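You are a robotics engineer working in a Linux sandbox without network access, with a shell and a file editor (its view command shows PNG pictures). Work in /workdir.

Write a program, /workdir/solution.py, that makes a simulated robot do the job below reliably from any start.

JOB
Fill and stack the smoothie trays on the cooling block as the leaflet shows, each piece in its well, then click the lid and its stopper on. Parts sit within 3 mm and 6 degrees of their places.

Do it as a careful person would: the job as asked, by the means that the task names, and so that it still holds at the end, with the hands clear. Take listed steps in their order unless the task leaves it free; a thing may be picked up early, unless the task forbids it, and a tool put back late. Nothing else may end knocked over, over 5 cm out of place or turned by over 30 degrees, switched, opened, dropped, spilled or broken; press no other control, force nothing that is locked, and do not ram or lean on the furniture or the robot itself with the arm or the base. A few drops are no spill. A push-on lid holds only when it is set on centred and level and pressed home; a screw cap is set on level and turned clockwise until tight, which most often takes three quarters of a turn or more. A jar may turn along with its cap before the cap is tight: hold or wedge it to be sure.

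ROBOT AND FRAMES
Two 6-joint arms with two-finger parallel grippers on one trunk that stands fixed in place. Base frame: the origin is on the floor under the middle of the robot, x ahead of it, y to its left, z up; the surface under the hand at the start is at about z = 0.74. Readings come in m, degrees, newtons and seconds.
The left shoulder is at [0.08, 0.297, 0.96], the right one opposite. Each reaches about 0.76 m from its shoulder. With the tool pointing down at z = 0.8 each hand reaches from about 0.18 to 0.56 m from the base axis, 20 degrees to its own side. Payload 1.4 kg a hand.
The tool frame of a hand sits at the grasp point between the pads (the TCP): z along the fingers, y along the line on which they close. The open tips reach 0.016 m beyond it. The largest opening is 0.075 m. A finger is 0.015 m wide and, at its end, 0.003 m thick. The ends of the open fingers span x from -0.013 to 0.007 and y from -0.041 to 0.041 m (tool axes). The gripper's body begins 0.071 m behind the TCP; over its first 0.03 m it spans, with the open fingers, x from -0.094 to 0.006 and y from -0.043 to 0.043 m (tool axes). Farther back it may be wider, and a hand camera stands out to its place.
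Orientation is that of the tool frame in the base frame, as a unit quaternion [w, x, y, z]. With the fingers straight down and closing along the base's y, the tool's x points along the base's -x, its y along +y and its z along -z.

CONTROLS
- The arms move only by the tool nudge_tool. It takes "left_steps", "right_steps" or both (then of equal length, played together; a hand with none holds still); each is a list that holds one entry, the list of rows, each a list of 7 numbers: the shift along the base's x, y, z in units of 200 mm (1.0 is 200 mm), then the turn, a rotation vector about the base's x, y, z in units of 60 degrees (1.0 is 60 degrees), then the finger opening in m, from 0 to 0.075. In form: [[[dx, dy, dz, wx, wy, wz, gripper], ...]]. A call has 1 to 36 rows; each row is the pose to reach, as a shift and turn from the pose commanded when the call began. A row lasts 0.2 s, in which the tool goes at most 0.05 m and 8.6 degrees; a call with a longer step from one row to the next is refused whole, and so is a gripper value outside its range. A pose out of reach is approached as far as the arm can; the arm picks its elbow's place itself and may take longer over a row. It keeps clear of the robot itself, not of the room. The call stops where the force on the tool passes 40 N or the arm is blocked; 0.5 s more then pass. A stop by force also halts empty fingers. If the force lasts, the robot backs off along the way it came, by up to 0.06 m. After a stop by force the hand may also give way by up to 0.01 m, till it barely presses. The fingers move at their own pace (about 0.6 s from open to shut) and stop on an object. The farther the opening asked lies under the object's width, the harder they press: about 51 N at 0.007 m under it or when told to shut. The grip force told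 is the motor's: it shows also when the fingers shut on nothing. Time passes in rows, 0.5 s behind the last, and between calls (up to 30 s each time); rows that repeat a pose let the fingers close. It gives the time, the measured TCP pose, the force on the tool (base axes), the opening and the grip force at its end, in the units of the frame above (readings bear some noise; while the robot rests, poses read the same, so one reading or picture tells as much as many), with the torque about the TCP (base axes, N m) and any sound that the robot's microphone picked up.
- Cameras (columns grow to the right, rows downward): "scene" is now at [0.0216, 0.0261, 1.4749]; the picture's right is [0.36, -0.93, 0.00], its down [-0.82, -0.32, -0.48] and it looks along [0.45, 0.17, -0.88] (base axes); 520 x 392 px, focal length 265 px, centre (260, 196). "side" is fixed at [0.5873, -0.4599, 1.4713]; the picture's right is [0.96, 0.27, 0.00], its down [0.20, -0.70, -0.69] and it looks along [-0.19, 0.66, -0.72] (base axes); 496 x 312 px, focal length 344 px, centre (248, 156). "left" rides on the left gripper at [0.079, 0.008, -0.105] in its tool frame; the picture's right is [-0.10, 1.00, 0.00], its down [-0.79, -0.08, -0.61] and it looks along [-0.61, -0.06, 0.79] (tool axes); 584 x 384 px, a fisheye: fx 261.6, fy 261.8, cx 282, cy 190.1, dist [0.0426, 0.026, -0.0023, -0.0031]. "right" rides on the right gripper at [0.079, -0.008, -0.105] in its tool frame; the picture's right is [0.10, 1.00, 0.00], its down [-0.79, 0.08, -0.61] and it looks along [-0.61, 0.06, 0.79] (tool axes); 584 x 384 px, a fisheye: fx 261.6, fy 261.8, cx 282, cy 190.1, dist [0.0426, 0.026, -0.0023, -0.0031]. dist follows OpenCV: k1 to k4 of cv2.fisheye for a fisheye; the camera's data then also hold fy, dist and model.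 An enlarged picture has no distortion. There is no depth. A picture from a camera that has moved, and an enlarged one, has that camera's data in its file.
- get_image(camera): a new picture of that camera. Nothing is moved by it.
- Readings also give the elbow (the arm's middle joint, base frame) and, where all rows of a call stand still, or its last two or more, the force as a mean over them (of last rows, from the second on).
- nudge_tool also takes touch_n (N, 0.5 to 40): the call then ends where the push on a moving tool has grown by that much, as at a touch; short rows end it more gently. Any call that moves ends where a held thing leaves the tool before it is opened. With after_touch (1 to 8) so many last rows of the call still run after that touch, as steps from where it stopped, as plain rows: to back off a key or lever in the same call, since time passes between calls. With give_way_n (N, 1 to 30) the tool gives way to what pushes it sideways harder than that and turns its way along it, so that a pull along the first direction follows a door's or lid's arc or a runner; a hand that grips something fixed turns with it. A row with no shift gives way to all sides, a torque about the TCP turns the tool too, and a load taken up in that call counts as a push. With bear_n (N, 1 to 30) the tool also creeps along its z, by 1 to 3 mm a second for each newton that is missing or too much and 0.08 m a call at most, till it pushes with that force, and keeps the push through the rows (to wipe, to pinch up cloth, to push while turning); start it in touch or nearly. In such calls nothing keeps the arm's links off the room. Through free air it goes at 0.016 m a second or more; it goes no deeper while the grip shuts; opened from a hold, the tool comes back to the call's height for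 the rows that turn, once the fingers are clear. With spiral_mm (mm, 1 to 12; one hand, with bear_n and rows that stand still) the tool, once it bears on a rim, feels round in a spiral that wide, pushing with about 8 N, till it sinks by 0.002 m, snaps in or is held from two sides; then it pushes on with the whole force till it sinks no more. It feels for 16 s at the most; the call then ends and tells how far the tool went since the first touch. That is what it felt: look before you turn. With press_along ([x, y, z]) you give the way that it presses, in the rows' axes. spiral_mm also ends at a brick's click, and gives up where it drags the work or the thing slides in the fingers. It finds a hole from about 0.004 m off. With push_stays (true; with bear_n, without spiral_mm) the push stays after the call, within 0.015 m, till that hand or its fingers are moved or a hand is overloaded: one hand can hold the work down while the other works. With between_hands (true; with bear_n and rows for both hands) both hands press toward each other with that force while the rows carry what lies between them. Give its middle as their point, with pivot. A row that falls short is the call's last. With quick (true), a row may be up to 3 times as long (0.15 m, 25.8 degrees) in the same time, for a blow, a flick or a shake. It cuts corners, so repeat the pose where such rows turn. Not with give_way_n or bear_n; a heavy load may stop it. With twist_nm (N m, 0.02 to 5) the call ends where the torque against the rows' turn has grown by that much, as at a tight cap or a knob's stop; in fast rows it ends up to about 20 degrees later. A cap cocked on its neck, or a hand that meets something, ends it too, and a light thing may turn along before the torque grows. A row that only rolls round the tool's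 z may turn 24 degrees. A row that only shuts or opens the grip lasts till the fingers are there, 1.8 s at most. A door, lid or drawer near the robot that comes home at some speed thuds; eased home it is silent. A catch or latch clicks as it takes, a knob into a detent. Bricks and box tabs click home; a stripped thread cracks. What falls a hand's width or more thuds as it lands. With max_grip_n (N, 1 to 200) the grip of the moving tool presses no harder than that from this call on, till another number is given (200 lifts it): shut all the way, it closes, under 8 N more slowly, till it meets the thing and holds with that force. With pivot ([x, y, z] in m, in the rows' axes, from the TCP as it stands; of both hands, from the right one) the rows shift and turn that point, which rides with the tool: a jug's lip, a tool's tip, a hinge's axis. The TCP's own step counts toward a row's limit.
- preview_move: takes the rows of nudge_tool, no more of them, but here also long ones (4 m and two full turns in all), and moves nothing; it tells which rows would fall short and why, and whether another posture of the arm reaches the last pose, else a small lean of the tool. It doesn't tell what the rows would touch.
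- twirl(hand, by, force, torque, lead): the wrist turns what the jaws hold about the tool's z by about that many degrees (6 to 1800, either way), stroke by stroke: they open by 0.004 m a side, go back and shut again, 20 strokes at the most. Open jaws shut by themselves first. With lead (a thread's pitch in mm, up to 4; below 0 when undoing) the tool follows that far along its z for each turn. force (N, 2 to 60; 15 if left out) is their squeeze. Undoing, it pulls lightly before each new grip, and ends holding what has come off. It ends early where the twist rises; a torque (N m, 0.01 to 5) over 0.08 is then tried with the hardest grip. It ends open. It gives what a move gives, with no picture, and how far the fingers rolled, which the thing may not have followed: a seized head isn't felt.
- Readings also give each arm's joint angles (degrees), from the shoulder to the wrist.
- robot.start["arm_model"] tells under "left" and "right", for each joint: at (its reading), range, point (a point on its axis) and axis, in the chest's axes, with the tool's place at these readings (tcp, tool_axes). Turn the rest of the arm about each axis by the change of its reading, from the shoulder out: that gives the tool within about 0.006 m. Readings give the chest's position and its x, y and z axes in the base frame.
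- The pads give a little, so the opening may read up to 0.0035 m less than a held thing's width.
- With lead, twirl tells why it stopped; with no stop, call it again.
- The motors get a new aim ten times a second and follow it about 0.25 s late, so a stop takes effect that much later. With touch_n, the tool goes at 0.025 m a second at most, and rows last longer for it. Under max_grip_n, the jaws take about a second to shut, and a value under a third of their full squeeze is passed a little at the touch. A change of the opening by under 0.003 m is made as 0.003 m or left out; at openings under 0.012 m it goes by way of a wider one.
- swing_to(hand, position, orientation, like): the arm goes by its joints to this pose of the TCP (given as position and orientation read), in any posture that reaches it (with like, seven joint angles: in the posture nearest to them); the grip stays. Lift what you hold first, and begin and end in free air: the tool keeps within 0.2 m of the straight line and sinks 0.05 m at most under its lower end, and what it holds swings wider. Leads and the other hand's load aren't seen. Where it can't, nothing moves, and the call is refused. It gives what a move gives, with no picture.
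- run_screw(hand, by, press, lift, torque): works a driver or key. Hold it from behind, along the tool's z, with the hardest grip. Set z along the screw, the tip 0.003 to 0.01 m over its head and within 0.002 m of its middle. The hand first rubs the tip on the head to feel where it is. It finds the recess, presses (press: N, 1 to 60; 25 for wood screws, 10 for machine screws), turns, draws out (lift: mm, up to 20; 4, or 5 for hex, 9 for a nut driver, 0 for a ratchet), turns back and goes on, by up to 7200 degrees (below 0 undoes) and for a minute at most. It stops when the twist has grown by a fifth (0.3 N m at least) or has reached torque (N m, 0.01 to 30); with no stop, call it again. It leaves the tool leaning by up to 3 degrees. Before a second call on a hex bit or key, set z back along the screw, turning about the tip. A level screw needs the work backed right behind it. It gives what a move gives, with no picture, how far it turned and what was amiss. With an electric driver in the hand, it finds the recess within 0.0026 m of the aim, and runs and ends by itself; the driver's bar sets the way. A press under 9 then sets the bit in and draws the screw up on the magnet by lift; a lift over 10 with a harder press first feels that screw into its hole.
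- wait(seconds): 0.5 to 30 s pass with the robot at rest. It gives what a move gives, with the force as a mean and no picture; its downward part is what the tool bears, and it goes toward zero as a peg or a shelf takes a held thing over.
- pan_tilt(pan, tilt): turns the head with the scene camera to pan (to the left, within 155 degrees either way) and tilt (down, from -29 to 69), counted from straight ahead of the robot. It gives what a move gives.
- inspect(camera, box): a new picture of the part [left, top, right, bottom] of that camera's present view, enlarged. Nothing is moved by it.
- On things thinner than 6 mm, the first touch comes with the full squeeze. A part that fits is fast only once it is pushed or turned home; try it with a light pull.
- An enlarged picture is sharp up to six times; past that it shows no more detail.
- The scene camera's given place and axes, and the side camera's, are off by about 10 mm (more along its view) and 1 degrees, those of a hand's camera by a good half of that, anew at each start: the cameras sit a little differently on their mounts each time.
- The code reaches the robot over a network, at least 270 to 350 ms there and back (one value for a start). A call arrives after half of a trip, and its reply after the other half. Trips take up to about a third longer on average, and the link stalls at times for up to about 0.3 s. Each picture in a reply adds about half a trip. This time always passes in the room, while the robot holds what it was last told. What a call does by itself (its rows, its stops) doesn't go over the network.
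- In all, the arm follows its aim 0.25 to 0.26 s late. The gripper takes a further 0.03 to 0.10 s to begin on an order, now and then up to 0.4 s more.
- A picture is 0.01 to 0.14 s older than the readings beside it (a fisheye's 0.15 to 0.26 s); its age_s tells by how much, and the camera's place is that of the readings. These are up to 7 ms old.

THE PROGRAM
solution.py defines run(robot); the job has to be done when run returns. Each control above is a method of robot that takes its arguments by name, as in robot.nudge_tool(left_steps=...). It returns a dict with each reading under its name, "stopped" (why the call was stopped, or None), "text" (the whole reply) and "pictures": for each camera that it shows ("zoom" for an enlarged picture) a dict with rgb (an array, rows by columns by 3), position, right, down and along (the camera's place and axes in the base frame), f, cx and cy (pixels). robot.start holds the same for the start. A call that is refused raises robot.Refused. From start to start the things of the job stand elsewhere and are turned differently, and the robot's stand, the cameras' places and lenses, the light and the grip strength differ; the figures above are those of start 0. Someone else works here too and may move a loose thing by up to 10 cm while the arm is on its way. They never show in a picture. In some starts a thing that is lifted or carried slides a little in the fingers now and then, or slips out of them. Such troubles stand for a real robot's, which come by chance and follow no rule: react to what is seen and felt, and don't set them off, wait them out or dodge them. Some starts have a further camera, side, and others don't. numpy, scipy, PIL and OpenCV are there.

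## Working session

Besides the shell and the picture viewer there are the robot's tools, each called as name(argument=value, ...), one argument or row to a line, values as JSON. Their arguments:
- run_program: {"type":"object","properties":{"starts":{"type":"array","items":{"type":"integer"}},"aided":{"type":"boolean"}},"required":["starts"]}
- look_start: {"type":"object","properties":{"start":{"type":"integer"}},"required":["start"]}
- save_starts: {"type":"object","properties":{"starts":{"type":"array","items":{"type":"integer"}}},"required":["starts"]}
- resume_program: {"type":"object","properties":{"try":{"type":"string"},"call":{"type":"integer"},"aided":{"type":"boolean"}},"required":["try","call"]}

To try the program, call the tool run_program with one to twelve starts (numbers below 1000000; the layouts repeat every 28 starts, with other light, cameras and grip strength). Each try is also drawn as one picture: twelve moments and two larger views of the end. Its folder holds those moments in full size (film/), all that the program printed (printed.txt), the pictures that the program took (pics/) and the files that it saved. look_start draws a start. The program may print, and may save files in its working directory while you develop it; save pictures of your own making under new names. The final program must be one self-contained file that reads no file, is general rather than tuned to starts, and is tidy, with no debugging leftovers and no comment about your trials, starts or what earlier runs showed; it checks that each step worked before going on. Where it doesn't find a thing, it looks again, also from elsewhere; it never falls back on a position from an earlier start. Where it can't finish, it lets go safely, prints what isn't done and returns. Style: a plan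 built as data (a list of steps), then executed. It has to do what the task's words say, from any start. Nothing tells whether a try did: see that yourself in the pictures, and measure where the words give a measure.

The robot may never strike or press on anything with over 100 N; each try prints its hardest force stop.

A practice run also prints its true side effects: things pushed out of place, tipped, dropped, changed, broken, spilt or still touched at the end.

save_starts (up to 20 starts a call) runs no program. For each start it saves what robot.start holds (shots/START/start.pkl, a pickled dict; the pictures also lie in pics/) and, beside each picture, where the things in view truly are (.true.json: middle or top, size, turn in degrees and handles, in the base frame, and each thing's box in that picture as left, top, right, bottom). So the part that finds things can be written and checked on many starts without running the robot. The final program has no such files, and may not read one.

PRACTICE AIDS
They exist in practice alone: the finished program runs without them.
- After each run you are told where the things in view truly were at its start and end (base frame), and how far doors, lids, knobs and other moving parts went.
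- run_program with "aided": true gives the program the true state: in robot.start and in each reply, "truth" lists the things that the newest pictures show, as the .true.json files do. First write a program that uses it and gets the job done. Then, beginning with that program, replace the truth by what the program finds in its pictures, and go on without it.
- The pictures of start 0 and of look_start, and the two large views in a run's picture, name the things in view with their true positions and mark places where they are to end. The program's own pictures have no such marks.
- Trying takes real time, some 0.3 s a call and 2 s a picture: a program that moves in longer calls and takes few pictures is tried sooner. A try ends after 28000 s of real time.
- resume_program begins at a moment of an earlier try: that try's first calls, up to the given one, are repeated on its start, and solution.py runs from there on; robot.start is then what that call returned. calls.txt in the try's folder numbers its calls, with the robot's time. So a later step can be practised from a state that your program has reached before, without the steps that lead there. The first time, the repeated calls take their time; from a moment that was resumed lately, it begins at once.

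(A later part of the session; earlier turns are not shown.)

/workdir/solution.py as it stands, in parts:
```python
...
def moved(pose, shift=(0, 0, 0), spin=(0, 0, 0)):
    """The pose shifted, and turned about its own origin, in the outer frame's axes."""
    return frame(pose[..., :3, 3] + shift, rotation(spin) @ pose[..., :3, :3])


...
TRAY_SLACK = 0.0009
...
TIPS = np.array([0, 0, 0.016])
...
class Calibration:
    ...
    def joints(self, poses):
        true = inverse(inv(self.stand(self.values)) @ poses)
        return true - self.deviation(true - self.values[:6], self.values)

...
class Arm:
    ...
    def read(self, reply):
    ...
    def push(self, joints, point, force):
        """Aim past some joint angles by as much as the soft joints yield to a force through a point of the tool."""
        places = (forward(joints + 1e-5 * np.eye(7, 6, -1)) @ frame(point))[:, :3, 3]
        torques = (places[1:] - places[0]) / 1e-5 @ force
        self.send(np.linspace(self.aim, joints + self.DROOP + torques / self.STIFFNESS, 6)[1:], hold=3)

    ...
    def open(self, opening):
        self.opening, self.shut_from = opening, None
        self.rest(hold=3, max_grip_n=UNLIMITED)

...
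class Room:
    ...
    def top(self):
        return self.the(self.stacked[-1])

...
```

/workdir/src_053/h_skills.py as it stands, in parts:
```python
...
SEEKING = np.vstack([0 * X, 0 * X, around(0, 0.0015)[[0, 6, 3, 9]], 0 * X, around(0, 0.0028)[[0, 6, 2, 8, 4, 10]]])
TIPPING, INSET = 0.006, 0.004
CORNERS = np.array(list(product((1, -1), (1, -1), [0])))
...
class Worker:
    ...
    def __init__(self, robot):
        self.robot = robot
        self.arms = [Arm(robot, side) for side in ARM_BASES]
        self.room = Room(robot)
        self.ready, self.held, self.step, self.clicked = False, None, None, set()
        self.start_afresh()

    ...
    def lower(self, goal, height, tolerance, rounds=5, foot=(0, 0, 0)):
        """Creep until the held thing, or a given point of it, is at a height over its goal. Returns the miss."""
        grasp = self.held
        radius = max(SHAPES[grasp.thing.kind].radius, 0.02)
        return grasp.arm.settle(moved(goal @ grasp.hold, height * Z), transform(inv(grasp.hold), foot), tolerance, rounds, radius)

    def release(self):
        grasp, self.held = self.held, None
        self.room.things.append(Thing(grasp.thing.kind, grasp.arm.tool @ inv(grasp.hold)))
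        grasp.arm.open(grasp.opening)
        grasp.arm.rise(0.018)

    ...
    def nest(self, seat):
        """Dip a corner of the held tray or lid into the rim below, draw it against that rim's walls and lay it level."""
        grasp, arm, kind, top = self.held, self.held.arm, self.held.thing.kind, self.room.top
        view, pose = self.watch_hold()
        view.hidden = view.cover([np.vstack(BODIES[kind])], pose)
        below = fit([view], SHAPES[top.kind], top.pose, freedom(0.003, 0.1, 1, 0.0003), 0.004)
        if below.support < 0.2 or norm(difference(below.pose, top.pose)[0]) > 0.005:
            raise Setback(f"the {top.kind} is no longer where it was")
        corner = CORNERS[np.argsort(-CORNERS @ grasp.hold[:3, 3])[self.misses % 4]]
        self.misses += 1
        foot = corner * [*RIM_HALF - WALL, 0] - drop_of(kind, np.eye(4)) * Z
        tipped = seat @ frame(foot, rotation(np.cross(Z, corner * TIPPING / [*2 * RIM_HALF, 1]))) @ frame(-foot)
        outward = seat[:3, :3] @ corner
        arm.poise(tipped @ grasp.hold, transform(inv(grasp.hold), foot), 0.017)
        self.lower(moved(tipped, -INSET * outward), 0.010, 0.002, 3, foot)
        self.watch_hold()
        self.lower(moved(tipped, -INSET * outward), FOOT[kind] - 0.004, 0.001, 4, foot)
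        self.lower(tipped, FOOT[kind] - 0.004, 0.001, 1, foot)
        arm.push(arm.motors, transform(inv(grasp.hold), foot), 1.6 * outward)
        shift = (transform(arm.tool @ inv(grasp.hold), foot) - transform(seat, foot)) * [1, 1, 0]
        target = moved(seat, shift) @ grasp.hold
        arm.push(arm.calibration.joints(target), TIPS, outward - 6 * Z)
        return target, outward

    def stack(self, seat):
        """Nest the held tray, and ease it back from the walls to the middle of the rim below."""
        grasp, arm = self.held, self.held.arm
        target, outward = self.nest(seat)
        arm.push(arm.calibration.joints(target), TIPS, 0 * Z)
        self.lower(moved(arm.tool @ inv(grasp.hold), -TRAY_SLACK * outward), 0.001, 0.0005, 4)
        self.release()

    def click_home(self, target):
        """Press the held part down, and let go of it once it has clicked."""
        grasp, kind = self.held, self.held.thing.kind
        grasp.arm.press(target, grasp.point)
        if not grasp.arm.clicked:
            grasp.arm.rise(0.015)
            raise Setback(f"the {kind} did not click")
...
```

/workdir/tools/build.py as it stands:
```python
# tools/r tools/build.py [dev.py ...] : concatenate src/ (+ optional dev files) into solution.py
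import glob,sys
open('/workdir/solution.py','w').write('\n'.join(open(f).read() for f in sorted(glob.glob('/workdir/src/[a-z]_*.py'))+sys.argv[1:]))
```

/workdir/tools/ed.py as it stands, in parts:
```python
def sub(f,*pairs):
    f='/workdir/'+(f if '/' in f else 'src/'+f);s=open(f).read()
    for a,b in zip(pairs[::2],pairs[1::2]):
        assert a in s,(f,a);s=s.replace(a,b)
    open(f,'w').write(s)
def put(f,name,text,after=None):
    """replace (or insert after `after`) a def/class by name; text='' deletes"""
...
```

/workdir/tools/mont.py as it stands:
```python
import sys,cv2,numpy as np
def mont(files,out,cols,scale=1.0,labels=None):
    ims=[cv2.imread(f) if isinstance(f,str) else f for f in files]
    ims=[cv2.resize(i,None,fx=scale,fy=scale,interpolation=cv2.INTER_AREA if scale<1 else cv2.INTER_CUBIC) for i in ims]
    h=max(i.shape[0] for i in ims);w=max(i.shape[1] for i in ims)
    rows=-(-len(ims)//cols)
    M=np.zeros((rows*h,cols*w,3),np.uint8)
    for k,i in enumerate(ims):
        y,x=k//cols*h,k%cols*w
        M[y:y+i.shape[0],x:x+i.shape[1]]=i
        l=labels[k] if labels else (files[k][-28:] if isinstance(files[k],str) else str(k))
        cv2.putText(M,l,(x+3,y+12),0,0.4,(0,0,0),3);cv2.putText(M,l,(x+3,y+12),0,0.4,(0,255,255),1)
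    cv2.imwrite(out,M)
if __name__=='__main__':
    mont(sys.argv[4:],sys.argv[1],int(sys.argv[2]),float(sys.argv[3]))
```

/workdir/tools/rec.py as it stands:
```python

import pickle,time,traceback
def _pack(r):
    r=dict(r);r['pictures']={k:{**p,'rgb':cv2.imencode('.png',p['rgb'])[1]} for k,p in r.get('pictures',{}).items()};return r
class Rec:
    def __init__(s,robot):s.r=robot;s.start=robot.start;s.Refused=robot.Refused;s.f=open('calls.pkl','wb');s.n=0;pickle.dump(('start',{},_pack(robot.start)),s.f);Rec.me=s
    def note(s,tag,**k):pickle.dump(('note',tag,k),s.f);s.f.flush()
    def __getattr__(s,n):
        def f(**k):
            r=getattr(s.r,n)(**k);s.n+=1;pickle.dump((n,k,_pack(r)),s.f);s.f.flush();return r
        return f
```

```bash
cd /workdir; cat src/f_room.py
```

```text
# ---------------------------------------------------------------- finding things

SURE, LIKELY = 0.42, 0.35
IN_A_WELL = freedom(0.004, 0.3, 10, 0.0003)


@dataclass(eq=False)
class Thing:
    """support: how well the pictures bear its pose out; 0 where the pose is only reckoned."""
    kind: str
    pose: np.ndarray
    support: float = 0.0

    @property
    def place(self):
        return self.pose[:3, 3]

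    @property
    def middle(self):
        return transform(self.pose, SHAPES[self.kind].middle)


def small_things(view, kinds, z, table_edge, expected=False):
    """The patches in a view that have the colour and about the outline of a small part with its middle at height z.

    A part that is expected there may be half hidden. Else the stopper has to stand alone, unlike a patch in a cloth's pattern.
    """
    height, width = view.hidden.shape
    pixels = np.stack(np.meshgrid(np.arange(width), np.arange(height)), -1)
    points, usable = view.on_plane(pixels, z), ~view.hidden & (view.on_plane(pixels, TABLE_Z)[..., 0] > table_edge)
    scale = view.scale(points[height // 2, width // 2])
    tone = chroma(cv2.GaussianBlur(view.rgb, (0, 0), min(0.0013 * scale, 2.5))) - view.cast
    rival = np.min([colour_distance(tone, colour) for colour in ("grey", "wood")], 0).clip(0, 1.7)
    found = []
    for kind in kinds:
        shape, clearing = SHAPES[kind], 0.022 if kind == "stopper" and not expected else 0.008
        like = (colour_distance(tone, shape.colour) < rival) & usable
        density = cv2.GaussianBlur(like.astype(np.float32), (0, 0), 0.007 * scale)
        peaks = (density == ndimage.maximum_filter(density, int(0.025 * scale) | 1)) & (density > 0.4) & (density < 0.99)
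        patch = points[like]
        for centre in points[peaks]:
            for _ in range(3):
                near = patch[norm(patch - centre, axis=1) < 1.2 * shape.radius + 0.003]
                centre = near.mean(0) if len(near) else centre
            if len(near) < 10 or view.shows(view.project(around(centre, 0.012))).mean() < (0.55 if expected else 1):
                continue
            along = np.linalg.eigh(np.cov(near[:, :2].T))[1][:, 1]
            pose = level(centre - shape.middle, np.arctan2(along[1], along[0]))
            covered = view.cover(shape.solids, pose)
            nearby = (norm(patch - centre, axis=1) < shape.radius + clearing).sum()
            overlap = (covered & like).sum() / (nearby + (covered & ~like).sum() - 0.5 * expected * (covered & view.hidden).sum())
            if overlap > 0.25:
                found.append(Thing(kind, pose, overlap))
    return found


def distinct(things):
    kept = []
    for thing in sorted(things, key=support_of, reverse=True):
        if all(norm(thing.place - other.place) > 0.019 for other in kept):
            kept.append(thing)
    return kept


def drop_of(kind, poses):
    """How far a part's lowest point lies under its origin."""
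    return -(poses[..., 2, :3] @ np.vstack(BODIES[kind]).T).min(-1)


def well_seat(tray_pose, well, kind):
    return tray_pose @ frame((*WELLS[well], WELL_FLOOR_Z + drop_of(kind, np.eye(4))))


def around(place, radius):
    return circle(radius, 0, count=12)[0] + place


def apart(kind, pose, other):
    """How far a part's outskirts move between two poses."""
    shift, spin = difference(pose, other)
    return norm(shift) + SHAPES[kind].radius * norm(spin)


def resting_pose(views, thing, floors, may_lie_flat):
    """Fit a small part, lying flat on one of the floors if the pictures allow that, else toppled or leaning."""
    kind, shape = thing.kind, SHAPES[thing.kind]

    def best(places, turns, floors, loose, reach):
        starts = [frame(views[0].on_plane(views[0].project(place), floor + drop_of(kind, axes) + axes[2, :3] @ shape.middle), axes[:3, :3])
                  @ frame(-shape.middle) for place, axes, floor in product(places, turns, floors)]
        return max((fit(views, shape, start, loose, reach, slack=0.003) for start in starts), key=support_of)

    upright = turn(Z, yaw_of(thing.pose))
    flat = best([thing.middle], [upright], floors, freedom(0.01, 0.3, 20, 0.002 if kind == "stopper" else 0.0007), 0.008)
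    if may_lie_flat and flat.support > (0.66 if len(floors) == 1 else 0.72):
        return flat
    places = [thing.middle, transform(flat.pose, shape.middle)]
    sides = [upright @ turn(Z, yaw * DEG) @ turn(X, tilt * DEG)
             for yaw, tilt in product(range(0, 360, 24 if kind in ROUND else 180), TOPPLED_REST[kind])]
    toppled = best(places, sides, [np.mean(floors)], freedom(0.005, 3, 15, 0.001 + np.std(floors)), 0.006)
    if not may_lie_flat:
        return toppled
    slopes = upright @ frame(axes=rotation([0 * X, *around(0, 25 * DEG)[::3]]))
    leaning = best(places[1:], [*slopes, thing.pose, toppled.pose], [min(floors) + 0.002], freedom(0.005, 12, 20, 0.003), 0.005)
    doubts = [(flat, 0), (toppled, 0.045), (leaning, 0.16 if len(floors) == 1 else 0.07)]
    return max(doubts, key=lambda entry: entry[0].support - entry[1])[0]


def holder_in(view, board):
    """The stopper's wooden ring, told from the wooden board by its dark hole."""
    cell = 0.001
    rgb, points = from_above(view, board[:3, 3], 0.17, BOARD_Z + 0.008, cell)
    radii = norm(np.mgrid[-13:14, -13:14], axis=0)
    ring = ((radii > 6.5) & (radii < 10.8)).astype(np.float32)
    match = np.pad(cv2.matchTemplate(rgb.mean(-1), ring, cv2.TM_CCOEFF_NORMED), 13)
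    match *= cv2.blur(view.likeness(rgb, "wood"), (15, 15)) > 0.5
    best = np.unravel_index(match.argmax(), match.shape)
    return [Thing("holder", level(points[best] - 0.004 * Z), match[best])] if match[best] > 0.45 else []


def corner_heights(pose):
    return transform(pose, box((*-RIM_HALF, 0), (*RIM_HALF, 0)))[..., 2]


def nested(thing, base):
    """Whether a tray lies level in the rim of the part below it."""
    offset = inv(base.pose @ frame(RISE[thing.kind] * Z)) @ thing.pose
    return np.abs(corner_heights(offset)).max() < 0.0025 and norm(offset[:2, 3]) < 0.12


class Room:
    """What stands where on the table, as the head camera sees it."""

    def __init__(self, robot):
        self.robot, self.camera = robot, Camera(robot, "scene")
        self.things, self.stacked = [], ["block"]
        self.board, self.overview, self.stack_view = None, None, None
        self.misalignment, self.relays, self.phantoms = np.eye(4), [], []
        self.turn_head(*HEAD_POSES[0])

    def turn_head(self, pan, tilt):
        self.robot.pan_tilt(pan=pan, tilt=tilt)
        self.head = camera_pose(self.robot.get_image(camera="scene")["pictures"]["scene"])

    @property
    def eye(self):
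        return self.head @ self.misalignment

    def look(self, points):
        return self.camera.look(self.eye, points)

    def without_leaflet(self, view):
        """Blank out the leaflet in a view, since its pictures look like the parts."""
        view.hidden = view.cover(LEAFLET[3:], frame(self.board[:3, 3]))
        return view

    def without_walls(self, view, place):
        """Blank out those walls of the stack that stand between a view's camera and a place."""
        pose = self.top.pose
        eye, spot = transform(inv(pose), [view.pose[:3, 3], place])
        for axis, side in product((0, 1), (1, -1)):
            if (side * eye[axis] > RIM_HALF[axis]) != (side * spot[axis] > RIM_HALF[axis]):
                low = np.r_[-RIM_HALF, TABLE_Z - pose[2, 3]]
                low[axis] = RIM_HALF[axis] - WALL
                view.hidden |= view.cover([tile * [side, side, 1] for tile in tiles(low, (*RIM_HALF, 0.0015))], pose)
        return view

    def all(self, *kinds):
        return [thing for thing in self.things if thing.kind in kinds]

    def the(self, kind):
        if not self.all(kind):
            raise Setback(f"the {kind} is not in sight")
        return self.all(kind)[0]

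    @property
    def top(self):
        return self.the(self.stacked[-1])

    def level_camera(self):
        """Correct the camera's height and tilt so that the rims lie level at their known heights."""
        rims = self.all("block", *TRAYS)
        corners = transform(np.array([rim.pose for rim in rims]), box((*-RIM_HALF, 0), (*RIM_HALF, 0)))
        heights = np.array([[USUAL_TOP[rim.kind]] for rim in rims])

        def correction(values):
            return moved(self.eye, values[0] * Z, (*values[1:], 0)) @ inv(self.eye)

        def errors(values):
            return (transform(correction(values), corners)[..., 2] - heights).ravel() / 0.0005

        values = np.zeros(3)
        for loss in ("soft_l1", "cauchy"):
            values = least_squares(errors, values, loss=loss, x_scale=0.01).x
        self.misalignment = inv(self.head) @ correction(values) @ self.eye
        self.things = []

    def flat_guesses(self, kind, view):
        """Rough poses for the block, a tray or the lid, the likeliest first."""
        shape, stack_z = SHAPES[kind], USUAL_TOP["block"] + sum(RISE[part] for part in {kind, *self.stacked})
        guesses = [thing.pose for thing in self.all(kind)]
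        if kind == "lid":
            guesses += [pose for top in self.all(self.stacked[-1]) for pose in lid_guesses(view, top.place, 0.22, stack_z)]
            guesses += [] if kind in self.stacked else lid_guesses(view, (0.45, 0.1), 0.5, USUAL_TOP[kind])
        else:
            depth = BLOCK_HEIGHT if kind == "block" else TRAY_HEIGHT
            for z in {stack_z} if kind in self.stacked else {stack_z, USUAL_TOP[kind]}:
                guesses += [match_box(view, pixels, z, depth)[0] for pixels in blobs(view.mask(shape.colour))[:2]]

        def merit(found):
            return found.support * view.shows(view.project(samples(view, shape, found.pose)[0])).mean()

        rough = [fit([view], shape, guess, freedom(0.01, 1.5, 5, 0.006), 0.012) for guess in guesses]
        return [found.pose for found in sorted(rough, key=merit, reverse=True) if merit(found) > 0.1]

    def find_flat(self, kind, view):
        """Find the block, a tray or the lid in a view, and refine it in a closer one unless it stands as before."""
        shape, known = SHAPES[kind], self.all(kind)
        if known and known[0].support:
            again = fit([view], shape, known[0].pose, freedom(0.003, 0.1, 2, 0.0003), 0.004)
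            if again.support > 0.3 and apart(kind, again.pose, known[0].pose) < 0.0015:
                return known
        for guess in self.flat_guesses(kind, view)[:2]:
            close = self.without_leaflet(self.look(around(guess[:3, 3], 0.125)))
            found = fit([close], shape, guess, freedom(0.01, 3, 3, 0.015), 0.008)
            for spin in around(0, 14 * DEG)[::3] @ guess[:3, :3].T:
                if found.support < 0.55:
                    leaning = fit([close], shape, moved(guess, spin=spin), freedom(0.02, 10, 8), 0.02)
                    found = max(found, leaning, key=support_of)
            if found.support > 0.4:
                half_turn = any(found.pose[:3, 0] @ thing.pose[:3, 0] < 0 for thing in known)
                return [Thing(kind, found.pose @ turn(Z, np.pi * half_turn), found.support)]
        return []

    def find_board(self):
        """Find the board that holds the pieces."""
        rgb, points = from_above(self.overview, (0.5, 0.0), 0.45, BOARD_Z, 0.003)
        wood = ndimage.binary_closing(self.overview.likeness(rgb, "wood") > 0.5)
        patches = [patch for patch in blobs(wood) if len(patch) > 2000]
        if patches:
            patch = min(patches, key=lambda patch: patch[:, 1].mean())
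            centre, sides, degrees = cv2.minAreaRect(points[patch[:, 1], patch[:, 0], :2].astype(np.float32))
            if self.board is None or norm(np.sort(sides)[::-1] - 2 * BOARD_HALF) < 0.012:
                self.board = level((*centre, BOARD_Z), (degrees + 90 * (sides[0] < sides[1])) * DEG)
        if self.board is None:
            raise Setback("the board with the pieces is not in sight")

    @property
    def boards(self):
        """The poses and half sizes of the pieces' board and of the trays' board beside it."""
        return [(self.board, BOARD_HALF), (moved(self.board, TRAY_BOARD_OFFSET), TRAY_BOARD_HALF)]

    @property
    def table_edge(self):
        return self.board[0, 3] - BOARD_HALF[0] - BOARD_TO_TABLE_EDGE

    def floors(self, place):
        """The heights of the surfaces that a small part at this place may rest on."""
        heights = [TABLE_Z]
        slabs = [(pose, half, 0) for pose, half in self.boards]
        slabs += [(thing.pose, RIM_HALF, FLOOR_Z[thing.kind]) for thing in self.all(*FLOOR_Z)]
        slabs += [(lid.pose, -0.015, KNOB_HEIGHT - 0.003) for lid in self.all("lid")]
        for pose, half, floor in slabs:
            local = transform(inv(pose), place)[:2]
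            inside = (half - np.abs(local)).min()
            if inside > -0.035:
                heights = heights * int(inside < 0.015) + [transform(pose, (*local, floor))[2]]
        return [height for height in heights if abs(height + 0.01 - place[2]) < 0.035] or heights

    def top_up(self, pose):
        """Of a piece's two look-alike poses the one whose top faces up or, if it is toppled, the way that it fell."""
        fall = self.board[:3, :2] @ (transform(inv(self.board), pose[:3, 3])[:2] / BOARD_HALF) ** 5
        for place, way in self.relays:
            fall = way if norm(place - pose[:3, 3]) < 0.03 else fall
        return pose @ turn(X, np.pi * (pose[:3, 2] @ (fall if tilt_of(pose) > TOPPLED else Z) < 0))

    def find_small(self, view, expected=False):
        """The small parts in a view, other than those on the stack; less is made of one that a hand looked for in vain."""
        top, hidden = self.top, view.hidden
        view.hidden = (hidden | view.cover(LEAFLET[int(expected):], frame(self.board[:3, 3]))
                       | view.cover([box((*-RIM_HALF - 0.002, TABLE_Z - top.place[2]), (*RIM_HALF + 0.002, 0))], top.pose))
        found, view.hidden = small_things(view, SMALL, BOARD_Z + 0.008, self.table_edge, expected), hidden
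        for thing in found:
            height = np.mean(self.floors(thing.place)).clip(0, BOARD_Z + LID_HEIGHT) + drop_of(thing.kind, thing.pose)
            thing.pose[:3, 3] = view.on_plane(view.project(thing.place), height)
            in_vain = sum(kind == thing.kind and norm(place - thing.place) < 0.025 for kind, place in self.phantoms)
            thing.support -= max(thing.support - LIKELY, 0) * (1 - 0.35 ** in_vain)
        return found

    def spotted(self, view, thing):
        """How far from its supposed place a view shows a small part, if it shows it near there."""
        found = small_things(view, [thing.kind], thing.middle[2], self.table_edge, expected=True)
        near = [other for other in found if norm(other.middle - thing.middle) < 0.021]
        return distinct(near)[0].middle - thing.middle if near else None

    def find_on_stack(self, view):
        """The pose of the stack's top in a view, and the small parts on it: those in a well, and any that show beside them."""
        top, found = self.top, []
        pose = fit([view], SHAPES[top.kind], top.pose, freedom(0.003, 1, 2), 0.004).pose
        view.hidden = hidden = view.hidden | ~view.cover([box((*-RIM_HALF + WALL, 0), (*RIM_HALF - WALL, 0))], pose)
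        for kind in PIECES if top.kind in TRAYS else ():
            like = view.mask(kind)
            for seat in [well_seat(pose, well, kind) for well in WELLS if well.startswith("long") == (kind in LONG)]:
                covered = view.cover(BODIES[kind], seat)
                share = (like & covered).sum() / (covered.sum() + 1)
                if share > 0.35:
                    piece = fit([view], SHAPES[kind], seat, IN_A_WELL, 0.005)
                    found += [Thing(kind, piece.pose, 1 + share)] if piece.support > 0.35 else []
        seated = view.cover([transform(thing.pose, 1.12 * BODIES[thing.kind][0]) for thing in found])
        view.hidden, kinds = hidden | seated, {"block": (), "lid": ("stopper",)}.get(top.kind, PIECES)
        found += small_things(view, kinds, pose[2, 3] + FLOOR_Z[top.kind] + 0.009, self.table_edge, expected=True)
        view.hidden = hidden
        return pose, found

    def on_stack(self, thing):
        local = transform(inv(self.top.pose), thing.place)
        return (np.abs(local[:2]) < RIM_HALF).all() and local[2] > WELL_FLOOR_Z

    def sits(self, kind, seat, leeway=1.0):
        """Whether a piece of this kind lies flat in its seat on top of the stack; in doubt a closer look decides."""
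        def fits(view):
            found = fit([view], SHAPES[kind], seat, IN_A_WELL, 0.005)
            shift, spin = np.divide(difference(found.pose, seat), leeway)
            return found.support > 0.38 / leeway and norm(shift) < 0.0021 and (kind in ROUND or abs(spin[2]) < 8 * DEG)

        there = any(norm(thing.place - seat[:3, 3]) < 0.012 for thing in self.all(kind))
        return there and (fits(self.stack_view) or fits(self.look(around(seat[:3, 3], 0.03))))

    def follow_stack(self):
        """Find the top of the stack again, and move along with it what is known to lie on it."""
        top = self.top
        for found in self.find_flat(top.kind, self.look(around(top.place, 0.25))):
            motion = found.pose @ inv(top.pose)
            for thing in list(filter(self.on_stack, self.things)):
                thing.pose = motion @ thing.pose

    def survey_flats(self, clicked=()):
        """Find the trays, the lid and the top of the stack; the arms have to be out of the way."""
        view = self.overview = self.look(box((0.24, -0.4, TABLE_Z), (0.75, 0.84, BOARD_Z + TRAY_HEIGHT)))
        if self.board is None:
            tones = chroma(from_above(view, (0.55, 0.1), 0.3, TABLE_Z, 0.01)[0]).reshape(-1, 2)
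            view.cast = self.camera.cast = commonest_tone(tones, view.cast)
        self.find_board()
        self.without_leaflet(view)
        flats = [thing for kind in RISE if kind not in self.stacked for thing in self.find_flat(kind, view)]
        top = self.all(self.stacked[-1])
        over = [thing for thing, base in product(flats, top) if norm(thing.place - base.place) < 0.1]
        if over and (nested(over[0], top[0]) if over[0].kind in TRAYS else over[0].kind in clicked):
            self.stacked.append(over[0].kind)
            self.things = flats
        else:
            self.things = flats + (top if over else self.find_flat(self.stacked[-1], view) or top)

    def survey_small(self):
        """Find the pieces, the stopper and its holder: on the board, and wherever else one seems to lie."""
        found = [thing for thing in distinct(self.find_small(self.overview)) if thing.support > LIKELY]
        views = [self.look(box((-0.13, -0.2, 0), (0.13, 0.2, 0)) + self.board[:3, 3] + ahead * X) for ahead in (-0.09, 0.11)]
        holders = [holder for view in views for holder in holder_in(view, self.board)]
        for place in [thing.place for thing in found] + [place for place, _ in self.relays[-1:]]:
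            if not any(view.shows(view.project(around(place, 0.02))).all() for view in views):
                views.append(self.look(around(place, 0.13)))
        for thing in found:
            thing.support *= 0.6
        self.stack_view = self.look(around(self.top.place - 0.01 * Z, 0.115))
        self.top.pose, on_stack = self.find_on_stack(self.stack_view)
        found += holders + [thing for view in views for thing in self.find_small(view)] + on_stack
        self.things += distinct([thing for thing in found if thing.support > LIKELY])

    def search(self, kind):
        """Look for a part all over the table, patch by patch and with the head turned other ways."""
        best = []
        for pan, tilt in HEAD_POSES[::-1]:
            self.turn_head(pan, tilt)
            found = []
            for left, top in product((0, 150, 300), (30, 180)) if kind in SMALL else ():
                found += self.find_small(self.camera.enlarge(self.eye, (left, top, left + 220, top + 166)))
            if kind not in SMALL:
                found += self.find_flat(kind, self.without_leaflet(self.camera.enlarge(self.eye, (0, 0, 520, 392))))
            best = distinct([thing for thing in found if thing.kind == kind and thing.support > SURE])[:1] or best
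        return best
```

```bash
cd /workdir; cat tools/lib.py | head -150; cat tools/ed.py; cat tools/t19.py; ls runs | tail -15; ls runs/053_start438; df -h /workdir | tail -1
```

```text
import glob,pickle,sys,time,json
for _f in sorted(glob.glob('/workdir/src/[a-z]_*.py')): exec(compile(open(_f).read(),_f,'exec'))
from mont import mont
np.set_printoptions(precision=2,suppress=True,linewidth=190)
CAST=np.array([-.055,.04])
def draw(view,shape,pose,im=None,col=(255,255,255)):
    if im is None: im=view.rgb[...,::-1].clip(0,255).astype(np.uint8).copy()
    P,N=samples(view,shape,pose)
    for u in view.project(P):cv2.circle(im,tuple(np.round(u).astype(int)),0,col,-1)
    return im
def crop(im,uv,r,size=240):
    M=np.array([[1,0,r-uv[0]],[0,1,r-uv[1]]],float)*size/(2*r);return cv2.warpAffine(im,M,(size,size))
def toolT(r,h):
    q=r[h+'_orientation'];return frame(r[h+'_position'],Rotation.from_quat([*q[1:],q[0]]).as_matrix())
def survey_logs():
    for f in sorted(glob.glob('/workdir/runs/007_*/log.pkl')):
        log=pickle.load(open(f,'rb'));Zs=[]
        for n,kw,r,c in log:
            if 'left_position' in r:last=r
            if n=='get_image':tr=r['truth']
            if n=='inspect':Zs.append((kw['camera'],r['pictures']['zoom'],r.get('aim'),last))
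        yield f.split('start')[-1][:-8],log[0][2],tr,Zs
def edge_pixels(v,sh,pose,reach=.001):
    P,N=outline_samples(v,sh.solids,pose,.001) if not sh.edges else edge_samples(v,sh.edges,pose);u=v.project(P);ok=v.shows(u);u,N=u[ok],N[ok];sc=v.scale(pose[:3,3])
    o,w=edge_candidates(v,sh,u,N,reach*sc,np.clip(.0008*sc,1.5,3.5));w=w*np.exp(-.5*(o/(reach*sc))**2);i=w.argmax(1);k=np.arange(len(i));ok=w[k,i]>.4
    return (u+N*o[k,i][:,None])[ok]
def sdist(v,solids,pose,u):
    ds=[]
    for so in solids:
        px=v.project(transform(pose,so));h=px[cv2.convexHull(px.astype(np.float32),returnPoints=False)[:,0]];n=unit((np.roll(h,-1,0)-h)[:,::-1]*[1,-1])
        ds.append((u@n.T-(h*n).sum(1)).max(1))
    return np.min(ds,0)/v.scale(pose[:3,3])
MD=np.r_[[1e3]*3,[1/DEG]*3]
def dif(a,b): return np.concatenate(difference(a,b))*MD
COLS=[(255,0,0),(0,160,0),(0,0,255),(0,0,0),(200,0,200),(0,160,255),(160,160,0)]
def plot(series,xr,yr,dx,dy,size=(420,280)):
    im=np.full((size[1],size[0],3),255,np.uint8);f=lambda x,y:(int((x-xr[0])/(xr[1]-xr[0])*size[0]),int((yr[1]-y)/(yr[1]-yr[0])*size[1]))
    for x in np.arange(np.ceil(xr[0]/dx),xr[1]/dx)*dx:cv2.line(im,f(x,yr[0]),f(x,yr[1]),(220 if x else 120,)*3)
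    for y in np.arange(np.ceil(yr[0]/dy),yr[1]/dy)*dy:cv2.line(im,f(xr[0],y),f(xr[1],y),(220 if y else 120,)*3)
    for k,(xs,ys) in enumerate(series):
        for x,y in zip(xs,ys):cv2.circle(im,f(x,y),2,COLS[k%7],-1)
    return cv2.rectangle(im,(0,0),(size[0]-1,size[1]-1),0)
def bundle(solids,d,colour,items,fr,sd=3,its=4):
    """items: list of (view,pose); each view gets its own pose within fr. d in mm."""
    d=np.array(d,float);d0=d.copy();poses=[p for v,p in items]
    for it in range(its):
        sh=Shape(colour,.02,solids(d));F=[fit([v],sh,p,fr,.004) for v,p in items];poses=[f.pose for f in F];U=[edge_pixels(v,sh,p,.001) for (v,_),p in zip(items,poses)]
        for _ in range(3):
            H=np.eye(len(d))/sd**2;g=(d-d0)/sd**2;RR=[];back=[]
            for (v,p0),p,u in zip(items,poses,U):
                r,J=derivative(lambda x:sdist(v,solids(d+x[6:]*1e3),moved(p,x[:3],x[3:6]),u)/.0002,np.zeros(6+len(d)),2e-5);J[:,6:]/=1e3;w=.3/(1+r*r)
                A=J.T@(J*w[:,None]);b=J.T@(w*r);A[:6,:6]+=np.diag(fr**-2);b[:6]+=dif(p,p0)/MD/fr**2;Ai=inv(A[:6,:6]);K=A[6:,:6]@Ai
                H=H+A[6:,6:]-K@A[:6,6:];g=g+b[6:]-K@b[:6];RR.append(r);back.append((Ai@b[:6],K.T))
            st=-np.linalg.solve(H,g);d=d+st;poses=[moved(p,*(-a-K@st).reshape(2,3)) for p,(a,K) in zip(poses,back)]
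    E=np.array([dif(p,p0) for p,(v,p0) in zip(poses,items)]);print(colour,len(items),d,'res',(np.median(abs(np.concatenate(RR)))*.2).round(3),'sup',np.percentile([f.support for f in F],[10,50]),'shift',E.mean(0)[:3],E.std(0)[:3]);return d,poses
def calls(d):
    f=open((d if d[0]=='/' else '/workdir/runs/'+d)+'/calls.pkl','rb');L=[]
    while 1:
        try:L.append(pickle.load(f))
        except Exception:return L
def unpack(r):
    r=dict(r);r['pictures']={k:{**p,'rgb':cv2.imdecode(p['rgb'],1)} for k,p in r.get('pictures',{}).items()};return r
class Replay:
    def __init__(s,L):s.L=[c for c in L if c[0]!='note'];s.start=unpack(s.L[0][2]);s.i=0
    def __getattr__(s,n):
        def f(**k):
            s.i+=1
            while s.L[s.i][0]!=n or s.L[s.i][1].get('camera')!=k.get('camera'):s.i+=1
            return unpack(s.L[s.i][2])
        return f
def qof(r,h):
    a=r[h+'_joint angles'];m=1 if h=='left' else -1;return np.array([-m*a[0],a[1],a[3],a[4],m*(a[5]-90),-m*a[6]])
def show(d,a=0,b=9999):
    n=-1
    for c in calls(d):
        if c[0]=='note':
            if a<=n<=b and 'msg' in c[2]:print('   #',c[2]['msg'])
            continue
        n+=1
        if not a<=n<=b:continue
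        if c[0]=='nudge_tool':
            h='left' if 'left_steps' in c[1] else 'right';r=c[2];rows=np.array(c[1][h+'_steps'][0]);f=lambda v,k=1:' '.join(f'{x:.{k}f}' for x in v)
            print(n,h[0],len(rows),'d',f(rows[-1,:3]*200),'| p',f(np.array(r[h+'_position'])*1e3),'| q',f(qof(r,h)),'| F',f(r[h+'_contact_force'],0),'| g',round(r[h+'_finger_gap']*1e3,1),r[h+'_finger_force'],r['stopped'] or '',r.get('sound',''))
        else:print(n,c[0],c[1].get('camera',''))
def pics(d,ns,cols=4,scale=.7,out='v/a.png'):
    L=[c for c in calls(d) if c[0]!='note'];ns=[n for n in ns if n<len(L) and L[n][2]['pictures']]
    mont([list(unpack(L[n][2])['pictures'].values())[0]['rgb'][...,::-1] for n in ns],out,cols,scale,[str(n) for n in ns])
def lags(d,h='left',a=0,b=9999):
    B=frame(ARM_BASES[h]);out=[];C=np.eye(4)
    for n,c in enumerate([c for c in calls(d) if c[0]!='note']):
        if c[0]=='swing_to' and c[1]['hand']==h:o=c[1]['orientation'];C=frame(c[1]['position'],Rotation.from_quat([*o[1:],o[0]]).as_matrix());row=np.zeros(6);k=0
        elif c[0]=='nudge_tool' and h+'_steps' in c[1]:row=np.array(c[1][h+'_steps'][0][-1]);C=moved(C,row[:3]*.2,row[3:6]*60*DEG);k=len(c[1][h+'_steps'][0])
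        else:continue
        if a<=n<=b:out.append((n,k,row[:3]*200,inverse(inv(B)@C)/DEG-qof(c[2],h),dif(C,toolT(c[2],h)),c[2]))
    return out
def log(d,a=0,b=99999,pat='',skip='^(settle|sits|calibrate)'):
    import re;n=-1
    for c in calls(d):
        if c[0]!='note':
            n+=1
            if a<=n<=b and not pat and (c[2].get('stopped') or c[2].get('heard')):print(n,'!!',(c[2]['stopped'] or '')[:70],c[2].get('heard'))
        elif a<=n<=b and 'msg' in c[2] and re.search(pat,c[2]['msg']) and (pat or not re.search(skip,c[2]['msg'])):print(n,c[2]['msg'])
def notes(d):
    n=-1;C=[];N=[]
    for c in calls(d):
        if c[0]!='note':n+=1;C.append(c)
        else:N.append((n,c[2]))
    return C,N
def viewof(C,n,pose,cast):return View(unpack(C[n][2])['pictures']['zoom'],pose,cast)
SH={s.colour:s for k,s in SHAPES.items() if k!='stopper'}
def fitpic(C,n,k,size=None):
    v=viewof(C,n,*k['view']);sh=SHAPES[k['kind']] if 'kind' in k else SH[k['colour']];im=draw(v,sh,k['pose'],draw(v,sh,k['start'],col=(255,0,0)));return im
def fitpics(sel,cols=4,scale=.6):
    ims=[];lab=[]
    for d,ns in sel.items():
        C,N=notes(d)
        for n,k in N:
            if n in ns and 'view' in k:ims.append(fitpic(C,n,k));lab.append(f"{d[9:]}:{n} {k['sup']:.2f}")
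    mont(ims,'v/a.png',cols,scale,lab)
def moves(d,thr=.004):
    """truth changes of things that are far from both TCPs or not held"""
    C,N=notes(d);prev=None;out=[]
    for n,c in enumerate(C):
        r=c[2]
        if 'left_position' in r:last=r
        t=r.get('truth')
        if not t:continue
        if prev and len(prev)==len(t):
            for a,b in zip(prev,t):
                dd=norm(np.subtract(a['centre'],b['centre']))
                held=any(l[h+'_finger_force']>1.5 and norm(np.subtract(l[h+'_position'],x['centre']))<b['size'][0] for h in('left','right') for l,x in((last,b),))
                if a['name']==b['name'] and dd>thr and not held:out.append(f"{n} t={last['time_s']:.0f} {b['name']} {a['centre']}->{b['centre']} tilt {b['tilt']}")
        prev=t
    return out
def head(d,k=75):
    f=open(f'runs/{d}/calls.pkl','rb');C=[];N=[]
    while len(C)<k:
        try:c=pickle.load(f)
        except EOFError:break
        (N.append((len(C)-1,c[2])) if c[0]=='note' else C.append(c))
    return C,N
np.set_printoptions(linewidth=200,suppress=True)
def sub(f,*pairs):
    f='/workdir/'+(f if '/' in f else 'src/'+f);s=open(f).read()
    for a,b in zip(pairs[::2],pairs[1::2]):
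        assert a in s,(f,a);s=s.replace(a,b)
    open(f,'w').write(s)
def put(f,name,text,after=None):
    """replace (or insert after `after`) a def/class by name; text='' deletes"""
    import re
    f='/workdir/'+(f if '/' in f else 'src/'+f);L=open(f).read().split('\n')
    def span(name):
        I=[i for i,l in enumerate(L) if re.match(r' *(def|class) '+name+r'[(:]',l)];assert len(I)==1,(name,I);i=I[0];ind=len(L[i])-len(L[i].lstrip());j=i+1
        while j<len(L) and (not L[j].strip() or len(L[j])-len(L[j].lstrip())>ind):j+=1
        while not L[j-1].strip():j-=1
        return i,j,ind
    i,j,ind=span(after or name);new=text.strip('\n').split('\n') if text else []
    if after:L[j:j]=['']*(1 if ind else 2)+new
    else:L[i-(0 if text else 1 if ind else 2):j]=new
    open(f,'w').write('\n'.join(L))
from lib import *
from types import SimpleNamespace as NS
def world(st):
    room=object.__new__(Room);room.__dict__.update({k:v for k,v in st['room'].items() if k!='table_edge'});room.phantoms=[];room.relays=st['room'].get('relays',st['room'].get('half_righted',[]));room.things=[Thing(*t) for t in st['things']];arms=[]
    for side,v in zip(ARM_BASES,st['arms']):c=Calibration(ARM_BASES[side],v[2]);c.values=v[0];arms.append(NS(side=side,calibration=c))
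    return room,arms
if __name__=='__main__':
 for d in sys.argv[1:]:
  C,N=notes(d)
  for n,k in N:
    if 'state' in k:st=k['state']
    if k.get('msg','').startswith('===') :s0=st
    if k.get('who')=='resting':last=k
    if (k.get('msg','').startswith('approach') or 'within reach' in k.get('msg','')) and 'tray' not in k['msg'].split(' at ')[0].split(':')[-1] and tilt_of(last['pose'])>TOPPLED:
        room,arms=world(s0);th=min(room.all(last['kind']),key=lambda t:norm(t.place-last['pose'][:3,3]));th.pose=room.top_up(last['pose']);out=''
        for it in range(4):
            g=min((best_grasp(a,Terrain(room,th),th,None,[]) for a in arms),key=lambda g:g.cost);room.things.remove(th)
            P,c=relay_poses(g,room);c=c+pose_costs(g.arm,Terrain(room),P@g.hold,g.opening);p=P[c.argmin()]
            out+=f' {np.arccos(th.pose[2,2])/DEG:.0f} [{g.arm.side[0]} w{g.width*1e3:.0f} c{g.cost:.0f} l{tilt_of(g.pose)/DEG:.0f} -> ({p[0,3]:.2f},{p[1,3]:.2f}) c{c.min():.0f} l{tilt_of(p@g.hold)/DEG:.0f}]';th.pose=p;room.things.append(th)
            if tilt_of(p)<45*DEG:break
        print(d[9:],n,th.kind,out,round(tilt_of(p)/DEG))
def at(d,n):
    C,N=notes(d);return (C,N,*world([k['state'] for m,k in N if 'state' in k and m<=n][-1]))
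def lastpic(C,n,cam):return max(i for i in range(n+1) if C[i][0]=='inspect' and C[i][1]['camera']==cam)
def why(room,arms,th,top=6):
    import lib
    T=Terrain(room,th);taken,held,w,c=holds(th,0,0);P=th.pose@taken
    for a in arms:
        J=a.calibration.joints(P);m=joint_margin(J);ok=np.where(m>-3*DEG)[0];R=[]
        for i in ok:
            cr=T.crowding(P[i:i+1],hand_points(w[i]+GRIPS[th.kind].opening))[0]
            rd=transform(a.calibration.base@forward(J[i]),np.vstack([PALM,HAND_CAMERA]));op=(rd[:,::2]-[PLATE_EDGE,PLATE_TOP]).max(-1).min()
            R.append((cr+25*((.024-op).clip(0)/.016)**2+c[i]+10*(m[i]<0),cr,op*1e3,w[i]*1e3,c[i],tilt_of(P[i])/DEG,*J[i]/DEG))
        print(a.side,len(ok));print(np.array(sorted(R)[:top]).round(0))
def track(d,a,b,zmin=.8):
    C,N=notes(d);prev={}
    for n in range(a,min(b,len(C))):
        out=[]
        for i,t in enumerate(C[n][2].get('truth') or []):
            key=(i,t['name']);v=(*np.round(np.array(t['centre'])*1e3).astype(int).tolist(),int(t['yaw']),int(t['tilt']))
            if t['centre'][2]>zmin and prev.get(key)!=v and (key in prev or t['size'][0]>.1):out.append(f"{t['name'].split()[0][:4]}{i}{v}".replace(' ',''))
            prev[key]=v
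        if out:print(n,*out)
def grips(d,a,b):
    C,N=notes(d);out=[]
    for n in range(a,b+1):
        c=C[n]
        if c[0]=='nudge_tool':h='left' if 'left_steps' in c[1] else 'right';o=f"{c[1][h+'_steps'][0][-1][-1]*1e3:.1f}"
        elif c[0]=='swing_to':h=c[1]['hand'];o='SW'
        else:continue
        out.append(f"{n}:{o}>{c[2][h+'_finger_gap']*1e3:.1f}/{c[2][h+'_finger_force']}"+('!' if c[2]['stopped'] else ''))
    print(d[9:],*out)
def lastshut(d,n):
    C,N=notes(d);return max(m for m,k in N if m<=n and k.get('msg','').startswith('shut'))
def gseq(d,a=0,b=9999,k=150):
    C,N=notes(d);out=[];t=0;prev=None
    for n,c in enumerate(C):
        if c[0]=='nudge_tool' and a<=n<=b:
            h='left' if 'left_steps' in c[1] else 'right';r=c[1][h+'_steps'][0];key=(h,r[-1][-1],c[2][h+'_finger_gap'])
            if key!=prev or 'max_grip_n' in c[1] or c[2]['stopped']:out.append(f"{'['+str(c[1]['max_grip_n'])+']' if 'max_grip_n' in c[1] else ''}{r[-1][-1]*1e3:.1f}>{c[2][h+'_finger_gap']*1e3:.1f}"+(f"/{c[2][h+'_finger_force']}" if c[2][h+'_finger_force']>.25 else '')+'!'*bool(c[2]['stopped']))
            prev=key
    print(d,len(out),*out[:k])
def stackmoves(d,a,b):
    C,N=notes(d);prev=None
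    for n in range(a,b+1):
        T=C[n][2].get('truth') or [];M=[k['msg'][:24] for m,k in N if m==n and 'msg' in k and not k['msg'].startswith('settle')]
        S={t['name'][0]:(*np.round(np.array(t['centre'])*1e3).astype(int).tolist(),int(t['tilt'])) for t in T if t['size'][0]>.15 and t['name'][0] in 'cp'}
        P=np.array([t['centre'] for t in T if t['size'][0]<.05])
        if prev and len(P)==len(prev[1]):
            mv=norm(P-prev[1],axis=1)*1e3;ds={k:tuple(np.subtract(v,prev[0][k]).tolist()) for k,v in S.items() if k in prev[0] and v!=prev[0][k]}
            if mv.max()>1.5 or ds or M:print(n,*M,C[n][2].get('heard') or '',str(ds).replace(' ',''),f'pieces {mv.mean():.1f}/{mv.max():.1f}')
        if T:prev=S,P
052_start430
052_start431
052_start459
053_start438
053_start439
053_start440
053_start441
053_start444
053_start446
053_start449
053_start455
053_start458
053_start460
053_start487
053_start515
calls.txt
film.png
printed.txt
solution.py
/dev/vda        252G  3.4G   78G   5% /
```

```bash
cd /workdir
tools/r <<'E'
from ed import *
put('h_skills.py','stack','''
    def stack(self, seat):
        """Nest the held tray. The rims have some play: draw it against the lean of the stack, or ease it off the walls."""
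        grasp, arm, lean = self.held, self.held.arm, self.leans.get(self.room.top.kind)
        target, outward = self.nest(seat)
        arm.push(arm.calibration.joints(target), TIPS, 0 * Z)
        if lean is None:
            self.lower(moved(arm.tool @ inv(grasp.hold), -TRAY_SLACK * outward), 0.001, 0.0005, 4)
            self.leans[grasp.thing.kind] = outward
        else:
            arm.push(arm.motors, TIPS, -DRAW * lean)
            arm.push(arm.motors, TIPS, 0 * Z)
        self.release()
''')
sub('h_skills.py','TIPPING, INSET = 0.006, 0.004','TIPPING, INSET, DRAW = 0.006, 0.004, 1.6',
 'foot), 1.6 * outward)','foot), DRAW * outward)',
 'self.ready, self.held, self.step, self.clicked = False, None, None, set()','self.ready, self.held, self.step, self.clicked, self.leans = False, None, None, set(), {}')
E
tools/r tools/lint.py; tools/r tools/build.py tools/rec.py tools/dev.py tools/x3.py; python3 -c "import ast;ast.parse(open('solution.py').read())"
```

```text
undefined top self
unused {'SIDE'}
```

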